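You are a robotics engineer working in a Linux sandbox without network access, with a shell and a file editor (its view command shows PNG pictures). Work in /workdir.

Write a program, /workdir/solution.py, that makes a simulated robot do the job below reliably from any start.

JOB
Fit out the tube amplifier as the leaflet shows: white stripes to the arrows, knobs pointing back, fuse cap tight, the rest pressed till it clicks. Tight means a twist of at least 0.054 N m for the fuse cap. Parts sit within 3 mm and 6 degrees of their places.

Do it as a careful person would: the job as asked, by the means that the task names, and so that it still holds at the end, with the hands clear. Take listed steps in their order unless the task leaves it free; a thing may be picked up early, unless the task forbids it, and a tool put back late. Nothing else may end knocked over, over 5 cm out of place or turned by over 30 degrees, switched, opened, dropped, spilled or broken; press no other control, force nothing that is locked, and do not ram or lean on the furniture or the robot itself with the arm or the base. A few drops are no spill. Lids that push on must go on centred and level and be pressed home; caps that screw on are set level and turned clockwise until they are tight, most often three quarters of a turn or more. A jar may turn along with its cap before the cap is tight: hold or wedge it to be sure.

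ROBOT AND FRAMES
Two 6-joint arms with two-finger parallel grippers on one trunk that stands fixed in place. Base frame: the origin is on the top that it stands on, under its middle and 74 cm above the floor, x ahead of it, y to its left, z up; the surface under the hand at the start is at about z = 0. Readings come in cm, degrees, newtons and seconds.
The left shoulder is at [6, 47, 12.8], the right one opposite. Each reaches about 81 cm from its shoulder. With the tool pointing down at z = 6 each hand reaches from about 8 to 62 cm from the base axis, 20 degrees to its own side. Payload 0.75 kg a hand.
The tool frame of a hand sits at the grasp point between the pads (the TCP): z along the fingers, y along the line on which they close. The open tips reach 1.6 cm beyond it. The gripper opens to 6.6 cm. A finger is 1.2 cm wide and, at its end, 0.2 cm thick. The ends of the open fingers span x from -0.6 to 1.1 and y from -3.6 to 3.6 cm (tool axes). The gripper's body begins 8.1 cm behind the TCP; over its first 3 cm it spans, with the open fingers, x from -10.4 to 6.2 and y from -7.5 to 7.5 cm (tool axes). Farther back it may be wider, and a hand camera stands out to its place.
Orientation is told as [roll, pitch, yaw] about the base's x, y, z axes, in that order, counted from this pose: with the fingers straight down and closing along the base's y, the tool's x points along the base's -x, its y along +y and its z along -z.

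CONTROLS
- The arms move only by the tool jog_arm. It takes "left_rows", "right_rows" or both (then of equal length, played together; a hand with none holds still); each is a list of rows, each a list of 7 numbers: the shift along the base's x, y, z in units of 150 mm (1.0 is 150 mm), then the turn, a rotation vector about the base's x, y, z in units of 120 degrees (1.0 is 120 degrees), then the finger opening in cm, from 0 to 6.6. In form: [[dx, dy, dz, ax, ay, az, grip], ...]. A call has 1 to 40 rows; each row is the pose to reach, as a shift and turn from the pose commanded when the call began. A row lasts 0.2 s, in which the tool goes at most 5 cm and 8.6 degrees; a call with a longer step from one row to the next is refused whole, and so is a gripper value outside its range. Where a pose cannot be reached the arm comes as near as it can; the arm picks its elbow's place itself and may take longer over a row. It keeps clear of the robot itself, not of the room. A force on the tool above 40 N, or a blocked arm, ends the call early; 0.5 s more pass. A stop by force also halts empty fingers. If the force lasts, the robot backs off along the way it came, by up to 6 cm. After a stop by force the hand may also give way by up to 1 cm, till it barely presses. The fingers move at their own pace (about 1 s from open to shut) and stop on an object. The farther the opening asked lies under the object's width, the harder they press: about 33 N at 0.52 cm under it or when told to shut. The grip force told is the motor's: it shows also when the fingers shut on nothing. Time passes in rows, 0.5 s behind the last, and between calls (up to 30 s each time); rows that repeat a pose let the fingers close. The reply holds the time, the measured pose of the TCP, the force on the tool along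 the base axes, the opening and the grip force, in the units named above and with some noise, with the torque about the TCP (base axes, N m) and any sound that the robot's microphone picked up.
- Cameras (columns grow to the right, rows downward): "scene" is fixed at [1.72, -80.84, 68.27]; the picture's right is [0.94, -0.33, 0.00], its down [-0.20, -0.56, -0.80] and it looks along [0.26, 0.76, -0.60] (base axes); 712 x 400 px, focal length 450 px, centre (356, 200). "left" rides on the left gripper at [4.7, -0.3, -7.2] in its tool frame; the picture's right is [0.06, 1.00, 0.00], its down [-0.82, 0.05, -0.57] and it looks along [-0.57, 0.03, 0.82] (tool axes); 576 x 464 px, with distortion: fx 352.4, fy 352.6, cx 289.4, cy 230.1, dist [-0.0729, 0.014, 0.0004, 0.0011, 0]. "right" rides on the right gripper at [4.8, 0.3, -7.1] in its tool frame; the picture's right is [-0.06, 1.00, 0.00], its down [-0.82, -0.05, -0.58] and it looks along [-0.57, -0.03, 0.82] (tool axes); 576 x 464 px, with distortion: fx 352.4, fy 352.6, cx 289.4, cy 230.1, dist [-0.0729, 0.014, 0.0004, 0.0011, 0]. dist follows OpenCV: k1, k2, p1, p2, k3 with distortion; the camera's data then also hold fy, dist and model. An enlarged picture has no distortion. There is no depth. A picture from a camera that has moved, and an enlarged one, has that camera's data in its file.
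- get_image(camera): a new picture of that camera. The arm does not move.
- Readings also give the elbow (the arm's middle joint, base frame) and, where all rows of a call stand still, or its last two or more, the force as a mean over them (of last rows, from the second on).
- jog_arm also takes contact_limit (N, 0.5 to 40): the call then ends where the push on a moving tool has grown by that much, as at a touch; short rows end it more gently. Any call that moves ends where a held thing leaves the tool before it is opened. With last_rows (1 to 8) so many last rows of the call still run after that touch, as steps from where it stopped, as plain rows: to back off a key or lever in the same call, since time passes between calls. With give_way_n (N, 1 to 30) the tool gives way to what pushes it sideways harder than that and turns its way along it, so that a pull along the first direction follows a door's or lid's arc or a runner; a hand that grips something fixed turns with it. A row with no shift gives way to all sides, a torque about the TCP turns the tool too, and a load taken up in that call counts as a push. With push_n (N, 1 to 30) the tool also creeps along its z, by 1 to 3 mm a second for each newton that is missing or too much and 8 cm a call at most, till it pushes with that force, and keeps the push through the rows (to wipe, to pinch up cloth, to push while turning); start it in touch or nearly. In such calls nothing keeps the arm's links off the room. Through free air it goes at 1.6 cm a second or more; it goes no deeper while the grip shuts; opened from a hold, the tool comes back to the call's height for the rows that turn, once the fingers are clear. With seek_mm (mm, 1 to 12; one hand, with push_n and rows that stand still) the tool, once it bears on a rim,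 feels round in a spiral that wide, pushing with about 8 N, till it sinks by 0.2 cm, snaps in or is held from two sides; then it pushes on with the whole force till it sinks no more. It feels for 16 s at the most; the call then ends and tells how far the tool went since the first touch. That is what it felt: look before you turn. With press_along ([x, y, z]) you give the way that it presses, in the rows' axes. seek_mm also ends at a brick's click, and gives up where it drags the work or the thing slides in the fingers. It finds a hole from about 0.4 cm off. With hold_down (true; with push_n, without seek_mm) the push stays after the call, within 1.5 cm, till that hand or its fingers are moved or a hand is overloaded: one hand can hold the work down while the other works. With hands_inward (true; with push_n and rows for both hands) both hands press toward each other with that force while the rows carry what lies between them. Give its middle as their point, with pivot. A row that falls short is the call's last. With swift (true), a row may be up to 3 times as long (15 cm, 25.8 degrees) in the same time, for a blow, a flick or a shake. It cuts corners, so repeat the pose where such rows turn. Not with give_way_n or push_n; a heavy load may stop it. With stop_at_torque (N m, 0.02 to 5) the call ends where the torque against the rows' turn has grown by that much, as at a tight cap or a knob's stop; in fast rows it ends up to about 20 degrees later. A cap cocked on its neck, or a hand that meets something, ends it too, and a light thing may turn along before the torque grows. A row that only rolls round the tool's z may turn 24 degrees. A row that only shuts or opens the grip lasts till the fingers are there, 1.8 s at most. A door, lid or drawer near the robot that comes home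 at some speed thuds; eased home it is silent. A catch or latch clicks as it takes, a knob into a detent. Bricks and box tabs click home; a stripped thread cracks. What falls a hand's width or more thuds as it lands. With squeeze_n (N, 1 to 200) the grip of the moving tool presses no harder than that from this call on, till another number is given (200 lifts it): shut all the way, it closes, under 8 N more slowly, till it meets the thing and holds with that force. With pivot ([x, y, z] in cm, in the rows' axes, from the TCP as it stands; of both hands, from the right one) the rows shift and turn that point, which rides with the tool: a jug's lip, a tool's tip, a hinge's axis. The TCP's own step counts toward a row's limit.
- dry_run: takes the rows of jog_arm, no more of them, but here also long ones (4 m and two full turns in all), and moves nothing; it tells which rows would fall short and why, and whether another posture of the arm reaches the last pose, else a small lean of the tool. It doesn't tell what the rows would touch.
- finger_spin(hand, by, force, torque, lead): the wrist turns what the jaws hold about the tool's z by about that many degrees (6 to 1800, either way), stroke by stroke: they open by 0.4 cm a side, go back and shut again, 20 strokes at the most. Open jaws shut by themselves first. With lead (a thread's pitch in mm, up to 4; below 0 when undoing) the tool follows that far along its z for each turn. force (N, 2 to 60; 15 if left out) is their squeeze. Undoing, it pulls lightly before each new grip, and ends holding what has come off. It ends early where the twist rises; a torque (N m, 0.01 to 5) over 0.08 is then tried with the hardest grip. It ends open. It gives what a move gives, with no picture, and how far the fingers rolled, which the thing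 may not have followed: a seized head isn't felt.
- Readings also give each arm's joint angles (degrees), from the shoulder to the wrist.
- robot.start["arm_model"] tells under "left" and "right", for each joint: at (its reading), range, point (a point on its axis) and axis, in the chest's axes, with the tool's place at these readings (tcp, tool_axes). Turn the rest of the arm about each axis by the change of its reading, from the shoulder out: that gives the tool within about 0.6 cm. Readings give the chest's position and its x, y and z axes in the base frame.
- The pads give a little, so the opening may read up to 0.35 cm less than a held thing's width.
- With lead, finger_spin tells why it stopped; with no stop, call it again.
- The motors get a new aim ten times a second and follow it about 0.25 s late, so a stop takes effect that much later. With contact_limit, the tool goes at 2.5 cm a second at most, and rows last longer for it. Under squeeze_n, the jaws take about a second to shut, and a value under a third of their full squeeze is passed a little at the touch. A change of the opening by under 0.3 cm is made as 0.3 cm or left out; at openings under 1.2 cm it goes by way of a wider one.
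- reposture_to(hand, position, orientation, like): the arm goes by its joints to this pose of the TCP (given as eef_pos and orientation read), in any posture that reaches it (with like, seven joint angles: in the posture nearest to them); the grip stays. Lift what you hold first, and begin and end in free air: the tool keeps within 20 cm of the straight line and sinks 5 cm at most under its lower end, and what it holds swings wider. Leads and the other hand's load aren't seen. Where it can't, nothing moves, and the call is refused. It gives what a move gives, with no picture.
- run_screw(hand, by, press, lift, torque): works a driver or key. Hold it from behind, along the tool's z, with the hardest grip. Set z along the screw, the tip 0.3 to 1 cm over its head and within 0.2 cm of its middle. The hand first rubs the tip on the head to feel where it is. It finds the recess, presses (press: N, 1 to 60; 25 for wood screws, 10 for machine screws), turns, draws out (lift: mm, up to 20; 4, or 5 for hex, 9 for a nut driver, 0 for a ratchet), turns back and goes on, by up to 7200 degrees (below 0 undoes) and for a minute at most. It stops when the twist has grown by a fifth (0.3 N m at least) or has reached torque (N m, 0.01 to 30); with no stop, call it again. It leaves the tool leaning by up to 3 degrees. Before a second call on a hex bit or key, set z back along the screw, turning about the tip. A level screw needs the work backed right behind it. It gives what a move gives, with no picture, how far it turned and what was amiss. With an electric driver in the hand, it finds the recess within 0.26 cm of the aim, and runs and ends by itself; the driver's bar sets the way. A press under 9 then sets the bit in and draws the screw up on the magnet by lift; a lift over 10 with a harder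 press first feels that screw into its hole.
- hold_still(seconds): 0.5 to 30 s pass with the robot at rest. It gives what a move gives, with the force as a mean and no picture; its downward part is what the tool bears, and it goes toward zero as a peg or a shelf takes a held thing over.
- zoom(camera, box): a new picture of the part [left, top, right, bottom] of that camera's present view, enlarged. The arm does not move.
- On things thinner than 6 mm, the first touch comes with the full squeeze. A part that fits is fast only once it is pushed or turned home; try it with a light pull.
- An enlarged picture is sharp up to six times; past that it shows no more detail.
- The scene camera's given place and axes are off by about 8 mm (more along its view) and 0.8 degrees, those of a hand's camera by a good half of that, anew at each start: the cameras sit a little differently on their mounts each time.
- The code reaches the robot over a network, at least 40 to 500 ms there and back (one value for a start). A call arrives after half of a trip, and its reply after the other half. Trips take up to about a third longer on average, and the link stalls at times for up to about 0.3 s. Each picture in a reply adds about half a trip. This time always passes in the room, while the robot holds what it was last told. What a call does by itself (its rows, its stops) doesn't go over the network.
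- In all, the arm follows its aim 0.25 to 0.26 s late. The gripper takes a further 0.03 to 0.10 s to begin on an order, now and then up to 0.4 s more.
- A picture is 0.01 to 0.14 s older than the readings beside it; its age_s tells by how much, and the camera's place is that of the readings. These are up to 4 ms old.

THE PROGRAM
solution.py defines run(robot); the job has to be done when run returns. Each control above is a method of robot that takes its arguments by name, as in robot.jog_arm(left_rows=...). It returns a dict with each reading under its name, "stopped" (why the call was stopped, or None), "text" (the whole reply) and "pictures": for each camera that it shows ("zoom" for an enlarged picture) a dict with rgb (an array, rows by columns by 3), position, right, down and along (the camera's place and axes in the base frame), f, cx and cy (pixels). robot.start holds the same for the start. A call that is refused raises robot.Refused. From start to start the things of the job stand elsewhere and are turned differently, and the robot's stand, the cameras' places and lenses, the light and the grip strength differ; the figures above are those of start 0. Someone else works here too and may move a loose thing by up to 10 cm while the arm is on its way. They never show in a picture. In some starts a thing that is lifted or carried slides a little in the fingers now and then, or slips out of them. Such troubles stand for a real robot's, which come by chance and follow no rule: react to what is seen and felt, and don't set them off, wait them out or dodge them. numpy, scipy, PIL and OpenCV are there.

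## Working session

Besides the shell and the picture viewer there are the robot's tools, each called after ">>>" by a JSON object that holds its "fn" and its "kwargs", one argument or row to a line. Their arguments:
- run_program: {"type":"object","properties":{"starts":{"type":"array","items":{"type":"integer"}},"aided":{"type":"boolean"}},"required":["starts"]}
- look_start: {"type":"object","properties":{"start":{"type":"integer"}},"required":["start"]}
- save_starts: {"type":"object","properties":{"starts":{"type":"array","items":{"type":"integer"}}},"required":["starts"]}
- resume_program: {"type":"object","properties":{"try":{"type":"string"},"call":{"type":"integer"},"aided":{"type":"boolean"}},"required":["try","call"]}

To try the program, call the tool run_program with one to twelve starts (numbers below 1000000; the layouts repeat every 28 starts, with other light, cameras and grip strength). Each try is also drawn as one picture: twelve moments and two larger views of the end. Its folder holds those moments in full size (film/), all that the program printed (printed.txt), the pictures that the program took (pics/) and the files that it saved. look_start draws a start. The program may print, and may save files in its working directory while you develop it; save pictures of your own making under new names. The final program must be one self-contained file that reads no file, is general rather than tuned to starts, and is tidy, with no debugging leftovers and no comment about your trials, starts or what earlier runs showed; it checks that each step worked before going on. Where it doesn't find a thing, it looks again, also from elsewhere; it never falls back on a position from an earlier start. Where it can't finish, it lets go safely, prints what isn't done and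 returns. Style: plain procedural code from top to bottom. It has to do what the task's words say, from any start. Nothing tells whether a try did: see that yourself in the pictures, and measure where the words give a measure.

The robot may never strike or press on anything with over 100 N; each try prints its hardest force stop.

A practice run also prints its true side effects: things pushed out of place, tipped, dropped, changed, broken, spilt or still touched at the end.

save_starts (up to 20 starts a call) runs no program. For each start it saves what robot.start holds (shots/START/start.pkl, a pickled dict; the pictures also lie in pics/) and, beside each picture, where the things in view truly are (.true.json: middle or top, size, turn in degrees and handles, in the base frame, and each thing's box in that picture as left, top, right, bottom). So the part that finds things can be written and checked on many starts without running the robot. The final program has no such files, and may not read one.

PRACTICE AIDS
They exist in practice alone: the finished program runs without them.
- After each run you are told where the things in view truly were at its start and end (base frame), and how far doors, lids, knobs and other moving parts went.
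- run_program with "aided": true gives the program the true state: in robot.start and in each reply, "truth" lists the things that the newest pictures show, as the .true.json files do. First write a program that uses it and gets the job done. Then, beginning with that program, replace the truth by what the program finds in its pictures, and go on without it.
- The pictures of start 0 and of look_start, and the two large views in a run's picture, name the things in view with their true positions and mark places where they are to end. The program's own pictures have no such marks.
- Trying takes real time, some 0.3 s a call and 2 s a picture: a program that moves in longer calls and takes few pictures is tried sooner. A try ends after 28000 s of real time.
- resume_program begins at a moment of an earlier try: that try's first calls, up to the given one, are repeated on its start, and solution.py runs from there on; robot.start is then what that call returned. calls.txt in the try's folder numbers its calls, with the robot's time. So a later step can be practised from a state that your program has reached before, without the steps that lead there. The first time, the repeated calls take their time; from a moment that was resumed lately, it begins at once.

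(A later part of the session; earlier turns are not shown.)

```bash
cd /workdir && ls && ls backup dev src && wc -l src/* solution.py && cat dev/build.sh
```

```text
backup
dev
pics
runs
shots
solution.py
src
start0
view
backup:
src_1
src_10
src_11
src_2
src_3
src_4
src_5
src_6
src_7
src_8
src_9

dev:
build.sh
closeups.pkl
data.py
dl.py
e1.py
e10.py
e11.py
e12.py
e13.py
e14.py
e2.py
e20.py
e21.py
e22.py
e23.py
e3.py
e4.py
e5.py
e6.py
e7.py
e8.py
e9.py
ed.py
ep.py
fake.py
fit.pkl
fit2.pkl
keepedge.pkl
keepout.pkl
kin.py
lags.pkl
lay.py
lib.py
lib0.py
mont.py
mt.py
p1.py
plot.py
reepisode.py
res.pkl
series.pkl
sfm.pkl
sfm.py
sfm2.pkl
sfm3.pkl
sumr.py
t1.py
t10.py
t100.py
t101.py
t102.py
t103.py
t104.py
t105.py
t106.py
t107.py
t11.py
t12.py
t13.py
t14.py
t15.py
t16.py
t17.py
t18.py
t19.py
t2.py
t20.py
t21.py
t22.py
t23.py
t24.py
t25.py
t26.py
t27.py
t28.py
t29.py
t3.py
t30.py
t31.py
t32.py
t33.py
t34.py
t35.py
t36.py
t37.py
t38.py
t39.py
t4.py
t40.py
t41.py
t42.py
t43.py
t44.py
t45.py
t46.py
t47.py
t48.py
t49.py
t5.py
t50.py
t51.py
t52.py
t53.py
t54.py
t55.py
t56.py
t57.py
t58.py
t59.py
t6.py
t60.py
t61.py
t62.py
t63.py
t64.py
t65.py
t66.py
t67.py
t68.py
t69.py
t7.py
t70.py
t71.py
t72.py
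t73.py
t74.py
t75.py
t76.py
t77.py
t78.py
t79.py
t8.py
t80.py
t81.py
t82.py
t83.py
t84.py
t85.py
t86.py
t87.py
t88.py
t89.py
t9.py
t90.py
t91.py
t92.py
t93.py
t94.py
t95.py
t96.py
t97.py
t98.py
t99.py
tl.py
truthworld.py
viz.py
wrap.py
x2.py
xlib.py

src:
01_geometry.py
02_space.py
03_motion.py
04_pictures.py
05_chassis.py
06_parts.py
07_finding.py
08_fitting.py
09_setup.py
10_looking.py
11_planning.py
12_handling.py
13_seating.py
14_job.py
   177 src/01_geometry.py
   140 src/02_space.py
   222 src/03_motion.py
   109 src/04_pictures.py
   223 src/05_chassis.py
   117 src/06_parts.py
   191 src/07_finding.py
   180 src/08_fitting.py
   159 src/09_setup.py
   241 src/10_looking.py
   166 src/11_planning.py
   217 src/12_handling.py
   233 src/13_seating.py
   156 src/14_job.py
  2624 solution.py
  5155 total
#!/bin/bash
# build.sh [experiment.py|-]  (no argument: the final program, without the lines marked DEBUG)
cd /workdir
cat src/*.py > dev/lib0.py
(cat dev/lib0.py; echo "
def checkpoint(name): pass
def truth_of(part): return None
def dif(a,b): return (difference(a,b)/[DEG,DEG,DEG,1,1,1]).round(2)
def describe(G): return ''") > dev/lib.py
if [ -z "$1" ]; then grep -v '# DEBUG' dev/lib0.py > solution.py; elif [ "$1" = "-" ]; then cat dev/lib0.py dev/wrap.py > solution.py; else cat dev/lib0.py "$1" dev/wrap.py > solution.py; fi
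python3 -c "import ast;ast.parse(open('solution.py').read())" && wc -l solution.py
```

```bash
cd /workdir && cat dev/t86.py && echo ------- && cat dev/t61.py && echo ------ && cat dev/sumr.py && echo ----- && cat dev/wrap.py && ls runs | tail -40
```

```text
from ep import *
import lib
from t61 import judge
fr=lib.find_resting; S={}
def spy(kind,views,spots):
    f=fr(kind,views,spots); S.setdefault(kind,[]).append(round(float(max([s for p,s in f],default=0)),2)); return f
lib.find_resting=spy
for tag,e,part,P,truth in episodes(sys.argv[1],'survey',want=lambda e:e['call']<100 or len(sys.argv)>2):
    S.clear()
    try: survey(P); judge(e,tag+' '+' '.join(f'{k[:3]}{min(v)}' for k,v in S.items()))
    except Setback as x: print(tag,x)
-------
from ep import *
import lib
KIND={'fil':'capacitor','bro':'rectifier','bla':'power','sma':'preamp','tub':'shield','fus':'cap','pil':'jewel','poi':'knob','gla':'fuse'}
def judge(e,tag):
    r=world['robot']; ch=[t for x in r.LOG if isinstance(x[2],dict) for t in x[2].get('truth') or [] if 'chassis' in t['name']][0]
    M=world['chassis']@shift(-.1,.3,0)@inverse(shift(*ch['centre'][:2],0)@turn(Z,ch['yaw']*DEG)); T={}
    for p in e['pictures']:
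        for t in r.LOG[p['call']][2].get('truth') or []:
            if t['name'][:3] in KIND: T[t['name'],tuple(np.round(t['centre']))]=t
    out=[]; fitted=[p for p in world['parts'] if p['job']]; used=set()
    for t in T.values():
        k=KIND[t['name'][:3]]; at=apply(M,t['centre']); c=[p for p in world['parts'] if p['kind']==k]
        d=[length(apply(p['pose'],middle_of(k))-at) for p in c]
        if not c or min(d)>2.5: out.append(f'MISS {k}{at.round()} t{t["tilt"]}'); continue
        p=c[np.argmin(d)]; used.add(id(p)); ax=(M@turn(Z,t['yaw']*DEG)@turn(Y,t['tilt']*DEG))[:3,2]; a=abs(np.arccos(np.clip(p['pose'][2,2],-1,1))/DEG-t['tilt'])
        if k in('shield','fuse'): a=min(a,180-a)
        if min(d)>1 or a>25: out.append(f'{k} off {min(d):.1f}/{a:.0f}')
    out+=[f'FALSE {p["kind"]}{p["pose"][:3,3].round()}' for p in world['parts'] if id(p) not in used and not p['job']]
    print(tag,len(T),'; '.join(out),flush=True)
if __name__=='__main__':
  for tag,e,part,P,truth in episodes(sys.argv[1],'survey'):
    try: survey(P); judge(e,tag)
    except Setback as x: print(tag,x)
------
import sys,glob,re
for f in sorted(glob.glob(f'/workdir/runs/{sys.argv[1]}/debug.txt')):
    out=[]
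    for l in open(f):
        l=l.strip('\n')
        if l.startswith('DROP'): out.append('\n  '+' '.join(l.split('[')[0].split()[1:])+':')
        elif l.startswith('GAVE'): out.append('GAVE UP')
        elif re.match(r'^[a-z ]+: ',l) and 'dropped' not in l and not l.startswith(('down','letting')): out.append(re.sub(r'the (capacitor|rectifier|power|preamp|shield|fuse|cap|jewel|knob) ','',l.split(': ',1)[1])[:28]+';')
    s=' '.join(out); s=re.sub(r'\n  ([a-z]+( deck)?): (?=\n|$)',r' [\1 ok] ',s+' '); s=re.sub(r'\n  ([a-z]+( deck)?): (?= \[)',r' [\1 ok] ',s)
    print(f.split('/')[-2],s)
-----


# ======== development harness ========
import pickle, time, traceback, os
np.set_printoptions(precision=2, suppress=True, linewidth=200)
LOG=[]; NOTES={}
def _strip(r): return {k:({c:{a:b for a,b in p.items() if a!='rgb'} for c,p in v.items()} if k=='pictures' else v) for k,v in r.items()}
class Proxy:
    def __init__(s,robot):
        s._r=robot; s.start=robot.start; s.Refused=robot.Refused; LOG.append(('start',{},_strip(robot.start))); s.truth={}
        s._note(robot.start)
    def _note(s,r): s.last=r
    def __getattr__(s,name):
        def call(**kw):
            try: r=getattr(s._r,name)(**kw)
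            except s.Refused as e:
                print('REFUSED',name,str(e)[:300]); LOG.append((name,kw,str(e))); raise
            LOG.append((name,kw,_strip(r))); s._note(r)
            if name not in('get_image','zoom','dry_run'):
                extra=[l for l in r['text'].split('\n') if l.strip() and not l.startswith(('left_','right_','chest','time_s','right joints','left joints','stops so far','stopped in'))]
                if extra or r['stopped']: print(f'  [{len(LOG)-1} {name}]',r['stopped'],' | '.join(extra)[:400])
            return r
        return call
def _clean(x):
    if isinstance(x,dict): return {k:_clean(v) for k,v in x.items() if k not in('robot','plan','marks') and not (isinstance(v,np.ndarray) and v.size>20000)}
    if isinstance(x,(list,tuple)): return [_clean(v) for v in x]
    return x
_main=globals().get('experiment') or run
import builtins, resource, copy
_out=[]; EPISODES=[]; _open=[]
def print(*a,**k):
    if not _out: _out.append(open('debug.txt','w',buffering=1))
    builtins.print(*a,**k,file=_out[0])
def _hook(name):
    f=globals()[name]
    def g(*a,**k):
        e=dict(name=name,call=len(LOG)-1,pictures=[],state=_clean(({k:v for k,v in world.items() if k not in('passes','grasps','marks')},a)),error=None)
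        e['index']=[i for i,p in enumerate(world['parts']) if any(p is x for x in a)]; EPISODES.append(e); _open.append(e)
        if name=='survey': e['state']=(e['state'][0],None); e['pictures']=[_bare(p) for p in a[0]]
        try: return f(*a,**k)
        except Setback as x: e['error']=str(x); raise
        finally: _open.pop(); e['after']=_clean(world['parts']); e['end']=len(LOG)-1
    globals()[name]=g
def _bare(p): return copy.deepcopy({k:v for k,v in p.items() if k not in('rgb','robot')})
for _n in('measure_resting','measure_held','measure_standing','close_on','survey'): _hook(_n)
_take=take_picture
def take_picture(*a):
    p=_take(*a); p['call']=len(LOG)-1
    if _open: _open[-1]['pictures'].append(_bare(p))
    return p
def run(robot):
    t=time.process_time()
    try: _main(Proxy(robot))
    except Exception: print(traceback.format_exc()[-1500:]); builtins.print(traceback.format_exc()[-500:])
    finally:
        pickle.dump((LOG,_clean(world),_clean(NOTES)),open('log.pkl','wb')); pickle.dump(EPISODES,open('episodes.pkl','wb'))
        print('calls',len(LOG),'cpu %.0f'%(time.process_time()-t)); L=open('debug.txt').read().split('\n')
        builtins.print(' | '.join(l[:70] for l in L if l[:1].isalpha() and not l.startswith(('checkpoint','left [','right [','calib')))[-500:],'rss',resource.getrusage(0).ru_maxrss//1000)
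BASE=[0]
def checkpoint(name):
    W=_clean({k:v for k,v in world.items() if k not in('passes','grasps')}); n=len(LOG)-1+BASE[0]
    pickle.dump((n,W),open(f'cp_{name}.pkl','wb')); print(f'checkpoint {name} call {n}')
def restore(robot,path):
    n,W=pickle.load(open('/workdir/runs/'+path,'rb')); BASE[0]=n
    world.clear(); world.update(W); world.update(robot=robot,marks=deck_marks(draw_deck()),passes={},grasps={})
    for h in HANDS: world[h]['lens']['rgb']=np.zeros((464,576,3),np.uint8)
    for h in HANDS: world[h].setdefault('strain',np.zeros(6)); world[h].setdefault('told_shift',np.zeros(3))
    world.setdefault('clicks',0); world.setdefault('tried',[])
    for p in world['parts']:
        if p['holder']: p.setdefault('width',world[p['holder']]['width'])
    take_readings(robot.start)
TRUE={'capacitor':'filter','rectifier':'brown','power':'black','preamp':'small','shield':'tube shield','cap':'fuse cap','jewel':'pilot','knob':'pointer','fuse':'glass fuse'}
def truth_of(part):
    """true middle (calibrated frame) minus believed, tilt, yaw - from the last reply with truth"""
    ch=None; hit=None
    for e in LOG[::-1]:
        if not isinstance(e[2],dict): continue
        for t in e[2].get('truth') or []:
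            if 'chassis' in t['name'] and ch is None: ch=t
        if hit is None:
            c=[t for t in e[2].get('truth') or [] if t['name'].startswith(TRUE[part['kind']])]
            if c: hit=c
        if ch and hit: break
    if not(ch and hit): return None
    W=world['chassis']@shift(-.1,.3,0)@inverse(shift(*ch['centre'][:2],0)@turn(Z,ch['yaw']*DEG)); mid=apply(pose_of(part),middle_of(part['kind']))
    t=min(hit,key=lambda t:length(apply(W,t['centre'])-mid))
    return f"{(apply(W,t['centre'])-mid).round(2)} t{t['tilt']} y{t['yaw']:.0f}"
def state(part,seat,tag=''):
    h=part['holder']; p=inverse(seat)@pose_of(part); r=LOG[-1][2]
    print(f'{tag} pos {p[:3,3]} rot {(rotation_vector(p)/DEG).round(1)} F {world[h]["force"]@seat[:3,:3]} w {world[h]["width"]}')
def dif(a,b): return (difference(a,b)/[DEG,DEG,DEG,1,1,1]).round(2)
def describe(G):
    p=apply(G,(0,0,1.)); return f'h{p[2]:.1f}/t{np.arccos(-G[2,2])/DEG:.0f}/a{(heading(G[:3,1])/DEG-90)%360:.0f}'+('/end' if abs(G[2,1])>.7 else '')
045_start140
045_start142
045_start143
045_start144
045_start146
045_start148
045_start151
045_start152
045_start156
046_start159
046_start160
046_start162
046_start163
046_start164
046_start166
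046_start174
046_start177
046_start179
047_start0
047_start1
047_start2
047_start3
047_start4
047_start7
048_start0
048_start1
048_start13
048_start2
048_start21
048_start3
048_start4
048_start7
049_start181
049_start184
049_start187
049_start190
049_start193
049_start197
049_start200
049_start206
```

```bash
cd /workdir && cp -r src backup/src_12 && cd dev && export OMP_NUM_THREADS=1 && (timeout 560 python3 t86.py "046_*" > /tmp/t86.txt 2>&1 & timeout 560 python3 t61.py "049_start18*" > /tmp/t61.txt 2>&1; wait); cat /tmp/t86.txt; echo; cat /tmp/t61.txt
```

```text
046/159:78 cap0.6 rec0.67 pow0.64 shi0.67 pre0.64 jew0.77 kno0.63 cap0.62 fus0.2 13 
046/160:78 cap0.72 rec0.75 pow0.73 shi0.65 pre0.76 jew0.88 kno0.7 cap0.68 fus0.39 13 
046/162:80 cap0.8 rec0.65 pow0.79 shi0.71 pre0.75 jew0.83 kno0.72 cap0.7 fus0.26 13 
046/163:78 cap0.77 rec0.63 pow0.68 shi0.69 pre0.65 jew0.85 kno0.75 cap0.73 fus0.23 13 
046/164:80 cap0.79 rec0.7 pow0.66 shi0.72 pre0.71 jew0.76 kno0.64 cap0.58 fus0.3 13 
046/166:78 cap0.77 rec0.74 pow0.75 shi0.59 pre0.75 jew0.89 kno0.64 cap0.62 fus0.18 13 
046/174:81 cap0.55 rec0.68 pow0.69 shi0.7 pre0.65 jew0.85 kno0.72 cap0.66 fus0.23 13 
046/177:83 cap0.71 rec0.79 pow0.5 shi0.65 pre0.75 jew0.86 kno0.75 cap0.62 fus0.28 13 
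046/179:79 cap0.77 rec0.69 pow0.69 shi0.69 pre0.6 jew0.82 kno0.58 cap0.67 fus0.34 13 

049/181:78 13 power off 1.1/0; MISS cap[ 39. -45.   1.] t0; FALSE cap[22.  2.  5.]
049/181:507 13 MISS cap[ 39. -45.   1.] t0; FALSE cap[23.  2.  5.]
049/181:857 13 fuse off 1.9/0; MISS cap[ 39. -45.   1.] t0; FALSE cap[22.  2.  5.]
049/181:984 13 MISS fuse[ 11. -21.   6.] t90
049/181:1306 13 MISS fuse[ 11. -21.   6.] t90
049/181:1553 13 MISS fuse[ 11. -21.   6.] t90; MISS jewel[38. -3.  1.] t98; FALSE jewel[18. -6.  7.]
049/181:1608 13 MISS fuse[ 11. -21.   6.] t90; MISS jewel[38. -3.  1.] t98; FALSE jewel[17. -7.  6.]
049/181:1667 13 MISS fuse[ 11. -21.   6.] t90; MISS jewel[38. -3.  1.] t98; FALSE jewel[ 18. -13.   7.]
049/181:1746 13 MISS fuse[ 11. -21.   6.] t90; MISS jewel[38. -3.  1.] t98; FALSE jewel[19.  6.  5.]
049/184:81 13 
049/184:299 13 
049/184:572 13 
049/184:921 13 fuse off 2.3/0
049/184:1038 13 MISS cap[32.  3.  6.] t89; FALSE cap[30.  9.  5.]
049/184:1089 13 MISS cap[32.  3.  6.] t89; FALSE cap[30. -5.  6.]
049/184:1140 13 cap off 2.0/1
049/184:1193 13 MISS cap[32.  3.  6.] t89; FALSE cap[30.  5.  5.]
049/184:1244 13 cap off 2.1/1
049/184:1317 13 MISS cap[32.  3.  6.] t89; FALSE cap[30.  6.  5.]
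049/184:1432 13 cap off 2.3/1
049/187:78 13 MISS cap[ 27. -12.   1.] t0; FALSE cap[45. 11.  0.]
```

```bash
cd /workdir && cat dev/ep.py && cat src/07_finding.py && head -30 runs/049_start187/debug.txt | cut -c1-200
```

```text
from data import *
import glob,copy
TRUE={'capacitor':'filter','rectifier':'brown','power':'black','preamp':'small','shield':'tube shield','cap':'fuse cap','jewel':'pilot','knob':'pointer','fuse':'glass fuse'}
def lost_of(run,e,lost):
    if isinstance(lost,dict): return lost
    import re
    D={l.split()[1]:np.array(re.findall(r'\[(.*)\]',l)[0].split(),float)*(1,1,0) for l in open(run+'/debug.txt') if l.startswith('DROP')}
    return {k:D.get(k,np.array([25,0,0.])) for k in lost}
def episodes(runs,name,kinds=None,want=None):
    """yields (tag, episode, part, pictures, truth(pose)) with the world set as at the episode's start"""
    for run in sorted(f for p in runs.split() for f in glob.glob('/workdir/runs/'+p)):
        if not glob.glob(run+'/episodes.pkl'): continue
        r=Replay(run); ch=[t for e in r.LOG if isinstance(e[2],dict) for t in e[2].get('truth') or [] if 'chassis' in t['name']]
        for e in pickle.load(open(run+'/episodes.pkl','rb')):
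            if e['name']!=name: continue
            W=copy.deepcopy(e['state'][0]); part=W['parts'][e['index'][0]] if e['index'] else None
            for p in W['parts']: p.setdefault('mark',0); p['job']=p['job'] and (p['job'][0],tuple(p['job'][1]),p['job'][2])
            if kinds and part['kind'] not in kinds or want and not want(e): continue
            world.clear(); world['back']=62; world.update(W); world.setdefault('berth',.8); world['lost']=lost_of(run,e,world.get('lost',{})); world.setdefault('in_vain',world['not_there'] if isinstance(world.get('not_there'),dict) else {k:[] for k in OUTLINES}); world.update(robot=r,marks=deck_marks(draw_deck()),passes={},grasps={})
            for h in HANDS: world[h]['lens']['rgb']=np.zeros((464,576,3),np.uint8)
            P=[dict(p,rgb=cv2.imread(r.F[p['call']])[:,:,::-1].copy()) for p in e['pictures']]
            def truth(kind,pose):
                if not ch: return None
                M=world['chassis']@shift(-.1,.3,0)@inverse(shift(*ch[0]['centre'][:2],0)@turn(Z,ch[0]['yaw']*DEG)); mid=apply(pose,middle_of(kind))
                c=[t for x in r.LOG[e['call']+1:e['end']+1] if isinstance(x[2],dict) for t in x[2].get('truth') or [] if t['name'].startswith(TRUE[kind])]
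                if not c: return None
                t=min(c,key=lambda t:length(apply(M,t['centre'])-mid)); ax=(M@turn(Z,t['yaw']*DEG)@turn(Y,t['tilt']*DEG))[:3,2]
                return (apply(M,t['centre'])-mid).round(2),t['tilt'],round(angle_between(ax,pose[:3,2])/DEG)
            yield run.split('/')[-1].replace('_start','/')+':'+str(e['call']),e,part,P,truth
# ---------------------------------------------------------------- finding things by their colours
# A colour is told as log(red / green), log(green / blue) and log(brightness), each less that of the wood.

MATERIALS = {
    'ground': ((0, -0.015, -0.1), (0.045, 0.045, 0.3)),
    'block': ((0, -0.135, -0.45), (0.05, 0.055, 0.25)),
    'deck': ((-0.265, -0.335, -0.1), (0.035, 0.045, 0.25)),
    'paper': ((-0.18, -0.22, -0.1), (0.07, 0.08, 0.5)),
    'blue': ((-0.42, -0.62, -0.28), (0.1, 0.12, 0.3)),
    'black': ((-0.12, -0.2, -0.7), (0.065, 0.075, 0.2)),
    'brown': ((0.19, -0.1, -0.32), (0.07, 0.07, 0.25)),
    'glass': ((-0.16, -0.22, -0.2), (0.055, 0.065, 0.2)),
    'silver': ((-0.2, -0.31, 0.28), (0.08, 0.11, 0.25)),
    'maroon': ((0.04, -0.2, -0.58), (0.06, 0.06, 0.25)),
    'red': ((0.75, -0.2, -0.45), (0.2, 0.1, 0.3)),
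    'wine': ((0.5, -0.25, -0.8), (0.2, 0.1, 0.25)),
}
LAYER = {material: layer for layer, material in enumerate(MATERIALS)}


def colours(picture, blur=0.8):
    red, green, blue = cv2.split(np.log(cv2.GaussianBlur(picture['rgb'].astype(np.float32), (0, 0), blur) + 4))
    brightness = (red + green + blue) / 3
    return cv2.merge([red - green, green - blue - 0.13 * brightness, brightness])


def learn_wood(hand, pictures):
    """Note the table's colour as this hand's camera shows it."""
    spots = np.c_[(*grid(np.arange(12, 45, 1.5), np.arange(-45, 45, 1.5), [0]),)]
    seen = []
    for picture in pictures:
        if picture['hand'] == hand:
            pixels = project(picture, spots)
            seen.append(sample(colours(picture), pixels[inside(picture, pixels)]))
    seen = np.vstack(seen)
    world[hand]['wood'] = np.median(seen[seen[:, 1] > np.percentile(seen[:, 1], 75)], 0)


def against_wood(picture, on_top, material):
    """The picture's colours less that of the table's wood, as told by the wood in it and by a top of another material."""
    image, wood = colours(picture), world[picture['hand']]['wood']
    some = (image[::4, ::4] - on_top[::4, ::4, None] * np.array(MATERIALS[material][0])).reshape(-1, 3)
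    for reach in (0.15, 0.08):
        alike = length(some[:, :2] - wood[:2]) < reach
        wood = np.median(some[alike], 0) if alike.mean() > 0.02 else np.r_[wood[:2], np.median(some[:, 2])]
    return image - wood.astype(np.float32)


def solid_mask(picture, solid, grow=0.2):
    """Pixels covered by a box or a cylinder."""
    if solid['round']:
        angle, z = grid(np.arange(0, 360, 30) * DEG, np.linspace(-1, 1, 5))
        corners = np.c_[np.cos(angle), np.sin(angle), z]
    else:
        corners = np.c_[(*grid(*[np.linspace(-1, 1, 5)] * 3),)]
    return outline_mask(picture, np.c_[apply(solid['pose'], corners * solid['half']), np.full(len(corners), grow)])


def weigh_colours(picture, hidden_by, top=None, material='block'):
    """For each pixel and material, from -100 to 100, how much it looks like it; 0 where the view is blocked.

    On the solid `top`, its material counts as bare ground, as the table's wood does.
    """
    on_top = np.zeros(picture['rgb'].shape[:2], bool) if top is None else solid_mask(picture, top)
    image = against_wood(picture, on_top, material)
    likeness = [np.exp(-0.5 * np.square((image - np.float32(mean)) / np.float32(spread)).sum(-1))
                for mean, spread in MATERIALS.values()]
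    likeness[0] = np.where(on_top, np.maximum(likeness[0], likeness[LAYER[material]]), likeness[0])
    rivals = [0.01] + [2 * likeness[0] + 0.02] * (len(likeness) - 1)
    evidence = np.stack([200 * own / (own + rival) - 100 for own, rival in zip(likeness, rivals)], -1).astype(np.int8)
    hidden = robot_mask(picture).copy()
    for solid in hidden_by:
        hidden |= solid_mask(picture, solid)
    hidden[[0, -1]] = hidden[:, [0, -1]] = True
    evidence[hidden] = 0
    return dict(picture, evidence=evidence, open=~hidden, solids=list(hidden_by))


def pattern(patches, halo):
    """Patches as arrays, with a halo of bare ground at the given distance round the outline."""
    places, normals, areas, materials = (np.array(column) for column in zip(*patches))
    known = np.array([material is not None for material in materials])
    around = np.arange(len(places) if halo else 0)
    layers = np.array([LAYER[material] for material in materials[known]] + [LAYER['ground']] * len(around))
    return {'places': np.float32(np.vstack([places[known], (places + halo * normals)[around]])),
            'normals': np.float32(np.vstack([normals[known], normals[around]])),
            'areas': np.float32(np.r_[areas[known], areas[around]]),
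            'layers': layers, 'halo': np.arange(len(layers)) >= known.sum()}


def agreement(model, poses, views):
    """For each pose, from -1 to 1, how well the views bear out a pattern; it tends to 0 where little is seen."""
    total, seen, best_seen = np.zeros((3, len(poses), 2))
    sides = np.float32(np.c_[model['layers'] > 0, model['layers'] == 0])
    for view in views:
        near = np.flatnonzero(inside(view, project(view, poses[:, :3, 3]), -model.get('reach', 30)))
        for some in np.array_split(near, len(near) // 1000 + 1):
            local = np.float32(inverse(view['pose']) @ poses[some])
            places = apply(local, model['places']).astype(np.float32)
            facing = -(unit(places) * (model['normals'] @ np.swapaxes(local[:, :3, :3], 1, 2))).sum(-1)
            weight = model['areas'] * np.where(model['halo'], np.maximum(1 - 3 * np.abs(facing), 0), np.maximum(facing, 0))
            whole = weight @ sides + 1e-9
            pixels = np.clip(project(view, places, np.eye(4, dtype=np.float32)) + 0.5, 0, np.array(view['open'].shape[::-1]) - 1)
            columns, rows = np.moveaxis(pixels.astype(int), -1, 0)
            total[some] += (weight * view['evidence'][rows, columns, model['layers']]) @ sides / whole / 100
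            share = (weight * view['open'][rows, columns]) @ sides / whole
            seen[some] += share
            best_seen[some] = np.maximum(best_seen[some], share)
    return np.sort(total / (seen + 0.15) * np.minimum(best_seen / model['least_seen'], 1), 1) @ [0.7, 0.3]


def best_pose(model, poses, views, middle=(0, 0, 0), step=0.5):
    """The best of the poses after sliding and turning it on its top for a better fit, and its agreement."""
    if len(poses) == 0:
        return None, -1
    poses = poses[np.argsort(-agreement(model, poses, views))[:6]]
    for spread in step * 0.65 ** np.arange(6):
        poses = poses[np.arange(120) % len(poses)]
        x, y, spin = RANDOM.normal(0, spread, (3, len(poses))) * (np.arange(len(poses)) >= 6)
        centre = apply(poses, middle).T
        poses = shift(centre[X] + x, centre[Y] + y, 0) @ turn(Z, spin * 0.2 / step * 0.5) @ shift(-centre[X], -centre[Y], 0) @ poses
        scores = agreement(model, poses, views)
        poses = poses[np.argsort(-scores)[:6]]
    return poses[0], scores.max()


def placed(spots, headings):
    """Poses at each of the spots, turned to each of the headings."""
    return (shift(*spots.T)[:, None] @ turn(Z, headings)).reshape(-1, 4, 4)


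def block_solid(pose):
    return box(pose @ shift(0, 0, BLOCK_TOP / 2), (*BLOCK_HALF, BLOCK_TOP / 2))


def find_block(views):
    """The pose of the drilled block, and from -1 to 1 how much of its top shows its colour."""
    xs, ys, near = np.arange(-5, world['back'], 0.2), np.arange(-55, 60, 0.2), np.arange(-12, 12.1, 0.2)
    evidence = standing_out(np.c_[(*grid(xs, ys, [BLOCK_TOP]),)], views, ['block']).reshape(len(xs), -1)
    found = []
    for angle in np.arange(0, 180) * DEG:
        top = distance_to(block_solid(turn(Z, angle)), np.c_[(*grid(near, near, [1]),)]).reshape(len(near), -1)
        top = np.clip(0.5 - top / 0.4, 0, 1)
        scores = cv2.filter2D(evidence, -1, top / top.sum(), borderType=cv2.BORDER_CONSTANT)
        row, column = np.unravel_index(scores.argmax(), scores.shape)
        found.append((shift(xs[row], ys[column], 0) @ turn(Z, angle), scores.max()))
    return max(found, key=lambda one: one[1])


def find_leaflet(views):
    """The pose of the leaflet's lower edge, and its agreement."""
    up, sheet = (0, 0, 1), turn(Y, LEAFLET_LEAN)
    patches = [(apply(sheet, (0, y, z)), -sheet[:3, X], 1, 'paper') for y, z in zip(*grid(np.linspace(-20, 20, 15), (0.6, 2, 5)))]
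    patches += [((x, y, 0), up, 1, 'ground') for x, y in zip(*grid((-0.7, -2), np.linspace(-20, 20, 15)))]
    patches += [((x, y, 0), up, 1, 'ground') for x, y in zip(*grid((0, 0.5), (-26, -24, -22, 22, 24, 26)))]
    spots = np.c_[(*grid(np.arange(34, 68), np.arange(-27, 28, 3), [0]),)]
    return best_pose(dict(pattern(patches, 0), reach=200, least_seen=0.3), placed(spots, np.arange(-15, 16, 3) * DEG), views, step=1.0)


def standing_out(spots, views, materials):
    """For each spot, from -1 to 1, how much the views show one of the materials there."""
    total, seen = np.zeros(len(spots)), np.zeros(len(spots))
    for view in views:
        columns, rows = np.clip(project(view, spots) + 0.5, 0, np.array(view['open'].shape[::-1]) - 1).astype(int).T
        total += view['evidence'][rows, columns][:, [LAYER[material] for material in materials]].max(1) / 100
        seen += view['open'][rows, columns]
    return total / (seen + 0.25)


def find_resting(kind, views, spots):
    """For each way in which a part can rest over one of the spots, its likeliest pose and that pose's agreement."""
    least_seen, found = (0.7, 0.35) if over_deck(spots).any() else (0.9, 0.6), []
    spots = spots + np.outer(over_deck(spots), (0, 0, DECK))
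    spots = spots[gap_at(spots + (0, 0, 0.5), views[0]['solids']) > 0.3]
    on_block = distance_to(block_solid(world['block']), spots + (0, 0, 1)) < 0
    tops = spots + np.outer(on_block, (0, 0, BLOCK_TOP))
    ways = [(rest, tops[~on_block] if rest[Z, Z] > 0.99 else tops) for rest in rest_poses(kind)]
    for rest, tops in ways + [(np.eye(4), tops[on_block])]:  # a part that stands on the block has its pins in a hole
        lying = abs(rest[Z, Z]) < 0.99
        patches = surface_of(kind, lying)
        tops = tops[standing_out(tops + apply(rest, middle_of(kind)), views, {patch[3] for patch in patches} - {None}) > 0.05]
        poses = placed(tops, np.arange(0, 360, 15 if lying else 360) * DEG) @ rest
        found.append(best_pose(dict(pattern(patches, 0.55), least_seen=least_seen), poses, views, middle_of(kind)))
    return [(pose, fit) for pose, fit in found if pose is not None]


def usual(kind, pose):
    """Whether a part rests as such parts mostly do: the short ones upright, the long ones lying."""
    return (pose[..., Z, Z] > 0.99) == (kind in SHORT_PARTS)


== getting ready 0
left [ 4.75 -0.29 -7.13] [ 0.08  0.05 -0.06] [0.11 0.03 0.  ]
right [ 4.76  0.28 -7.15] [-0.12 -0.14 -0.05] [0.14 0.03 0.  ]
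calibrated on 24 pictures to 0.25 px
checkpoint job0 call 78
== capacitor 0
  rest fit 0.86 [-0.11 -0.18  0.09] t90 y-176
  pick left h1.9/t75/a15 1.2 6.4
  relook 0.88 [-0.04 -0.01 -0.04]
  hover left 3.7
  held 0.77 None [-0.6   1.22  0.06  0.08 -0.    0.03] [-0.03 -0.06  0.04] t1 y170
  held 0.81 None [-0.56  0.48  0.28  0.01  0.04  0.04] [-0.18 -0.02  0.02] t26 y63
  held 0.81 -15.9 [-0.35  0.15  0.06 -0.    0.03 -0.02] [-0.12 -0.03  0.  ] t11 y50
  pass right h5.7/t45/a75 4.6 [42.  5. 16.]
  relook 0.84 [-0.06  0.01  0.04]
  hover right 1.6
  held 0.83 -3.2 [-0.69  0.27  0.18 -0.07 -0.2   0.06] [-0.04 -0.02  0.01] t0 y86
checkpoint hover0 call 163
   2.89:-1(0.25) 
   1.57:-1(0.10) 1.41:-2 1.18:0 1.02:0 0.94:3 0.93:6(0.14) 0.92:2(0.12) 0.91:10 
     dab [-0. -0.] [-0.02  0.08  0.91]
   0.91:10 0.46:12 0.44:11 0.44:14(0.11) 0.40:14(0.23) 0.35:16(0.26) 0.31:18(0.26) 0.26:21 0.25:27 0.24:29 
  held 0.85 -2.0 [ 5.29 -1.61  0.12  0.19  0.55  0.13] [-0.06 -0.1   0.04] t7 y87
  no click at [-0.01 -0.    0.38]
  stands 0.8 [ 0.65 -0.91 -1.95 -0.   -0.04  0.42] [-0.03 -0.05  0.08] t1 y90
  top left 0 0.1
  [217 jog_arm] None heard: snap
   0.67:1 0.17:2 0.01:10 0.02:7(0.10) 0.01:12 0.00:15(0.15) 0.00:17 -0.03:19 -0.06:22 -0.11:26 -0.50:29 CLICK
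checkpoint job1 call 219
== rectifier 0
```

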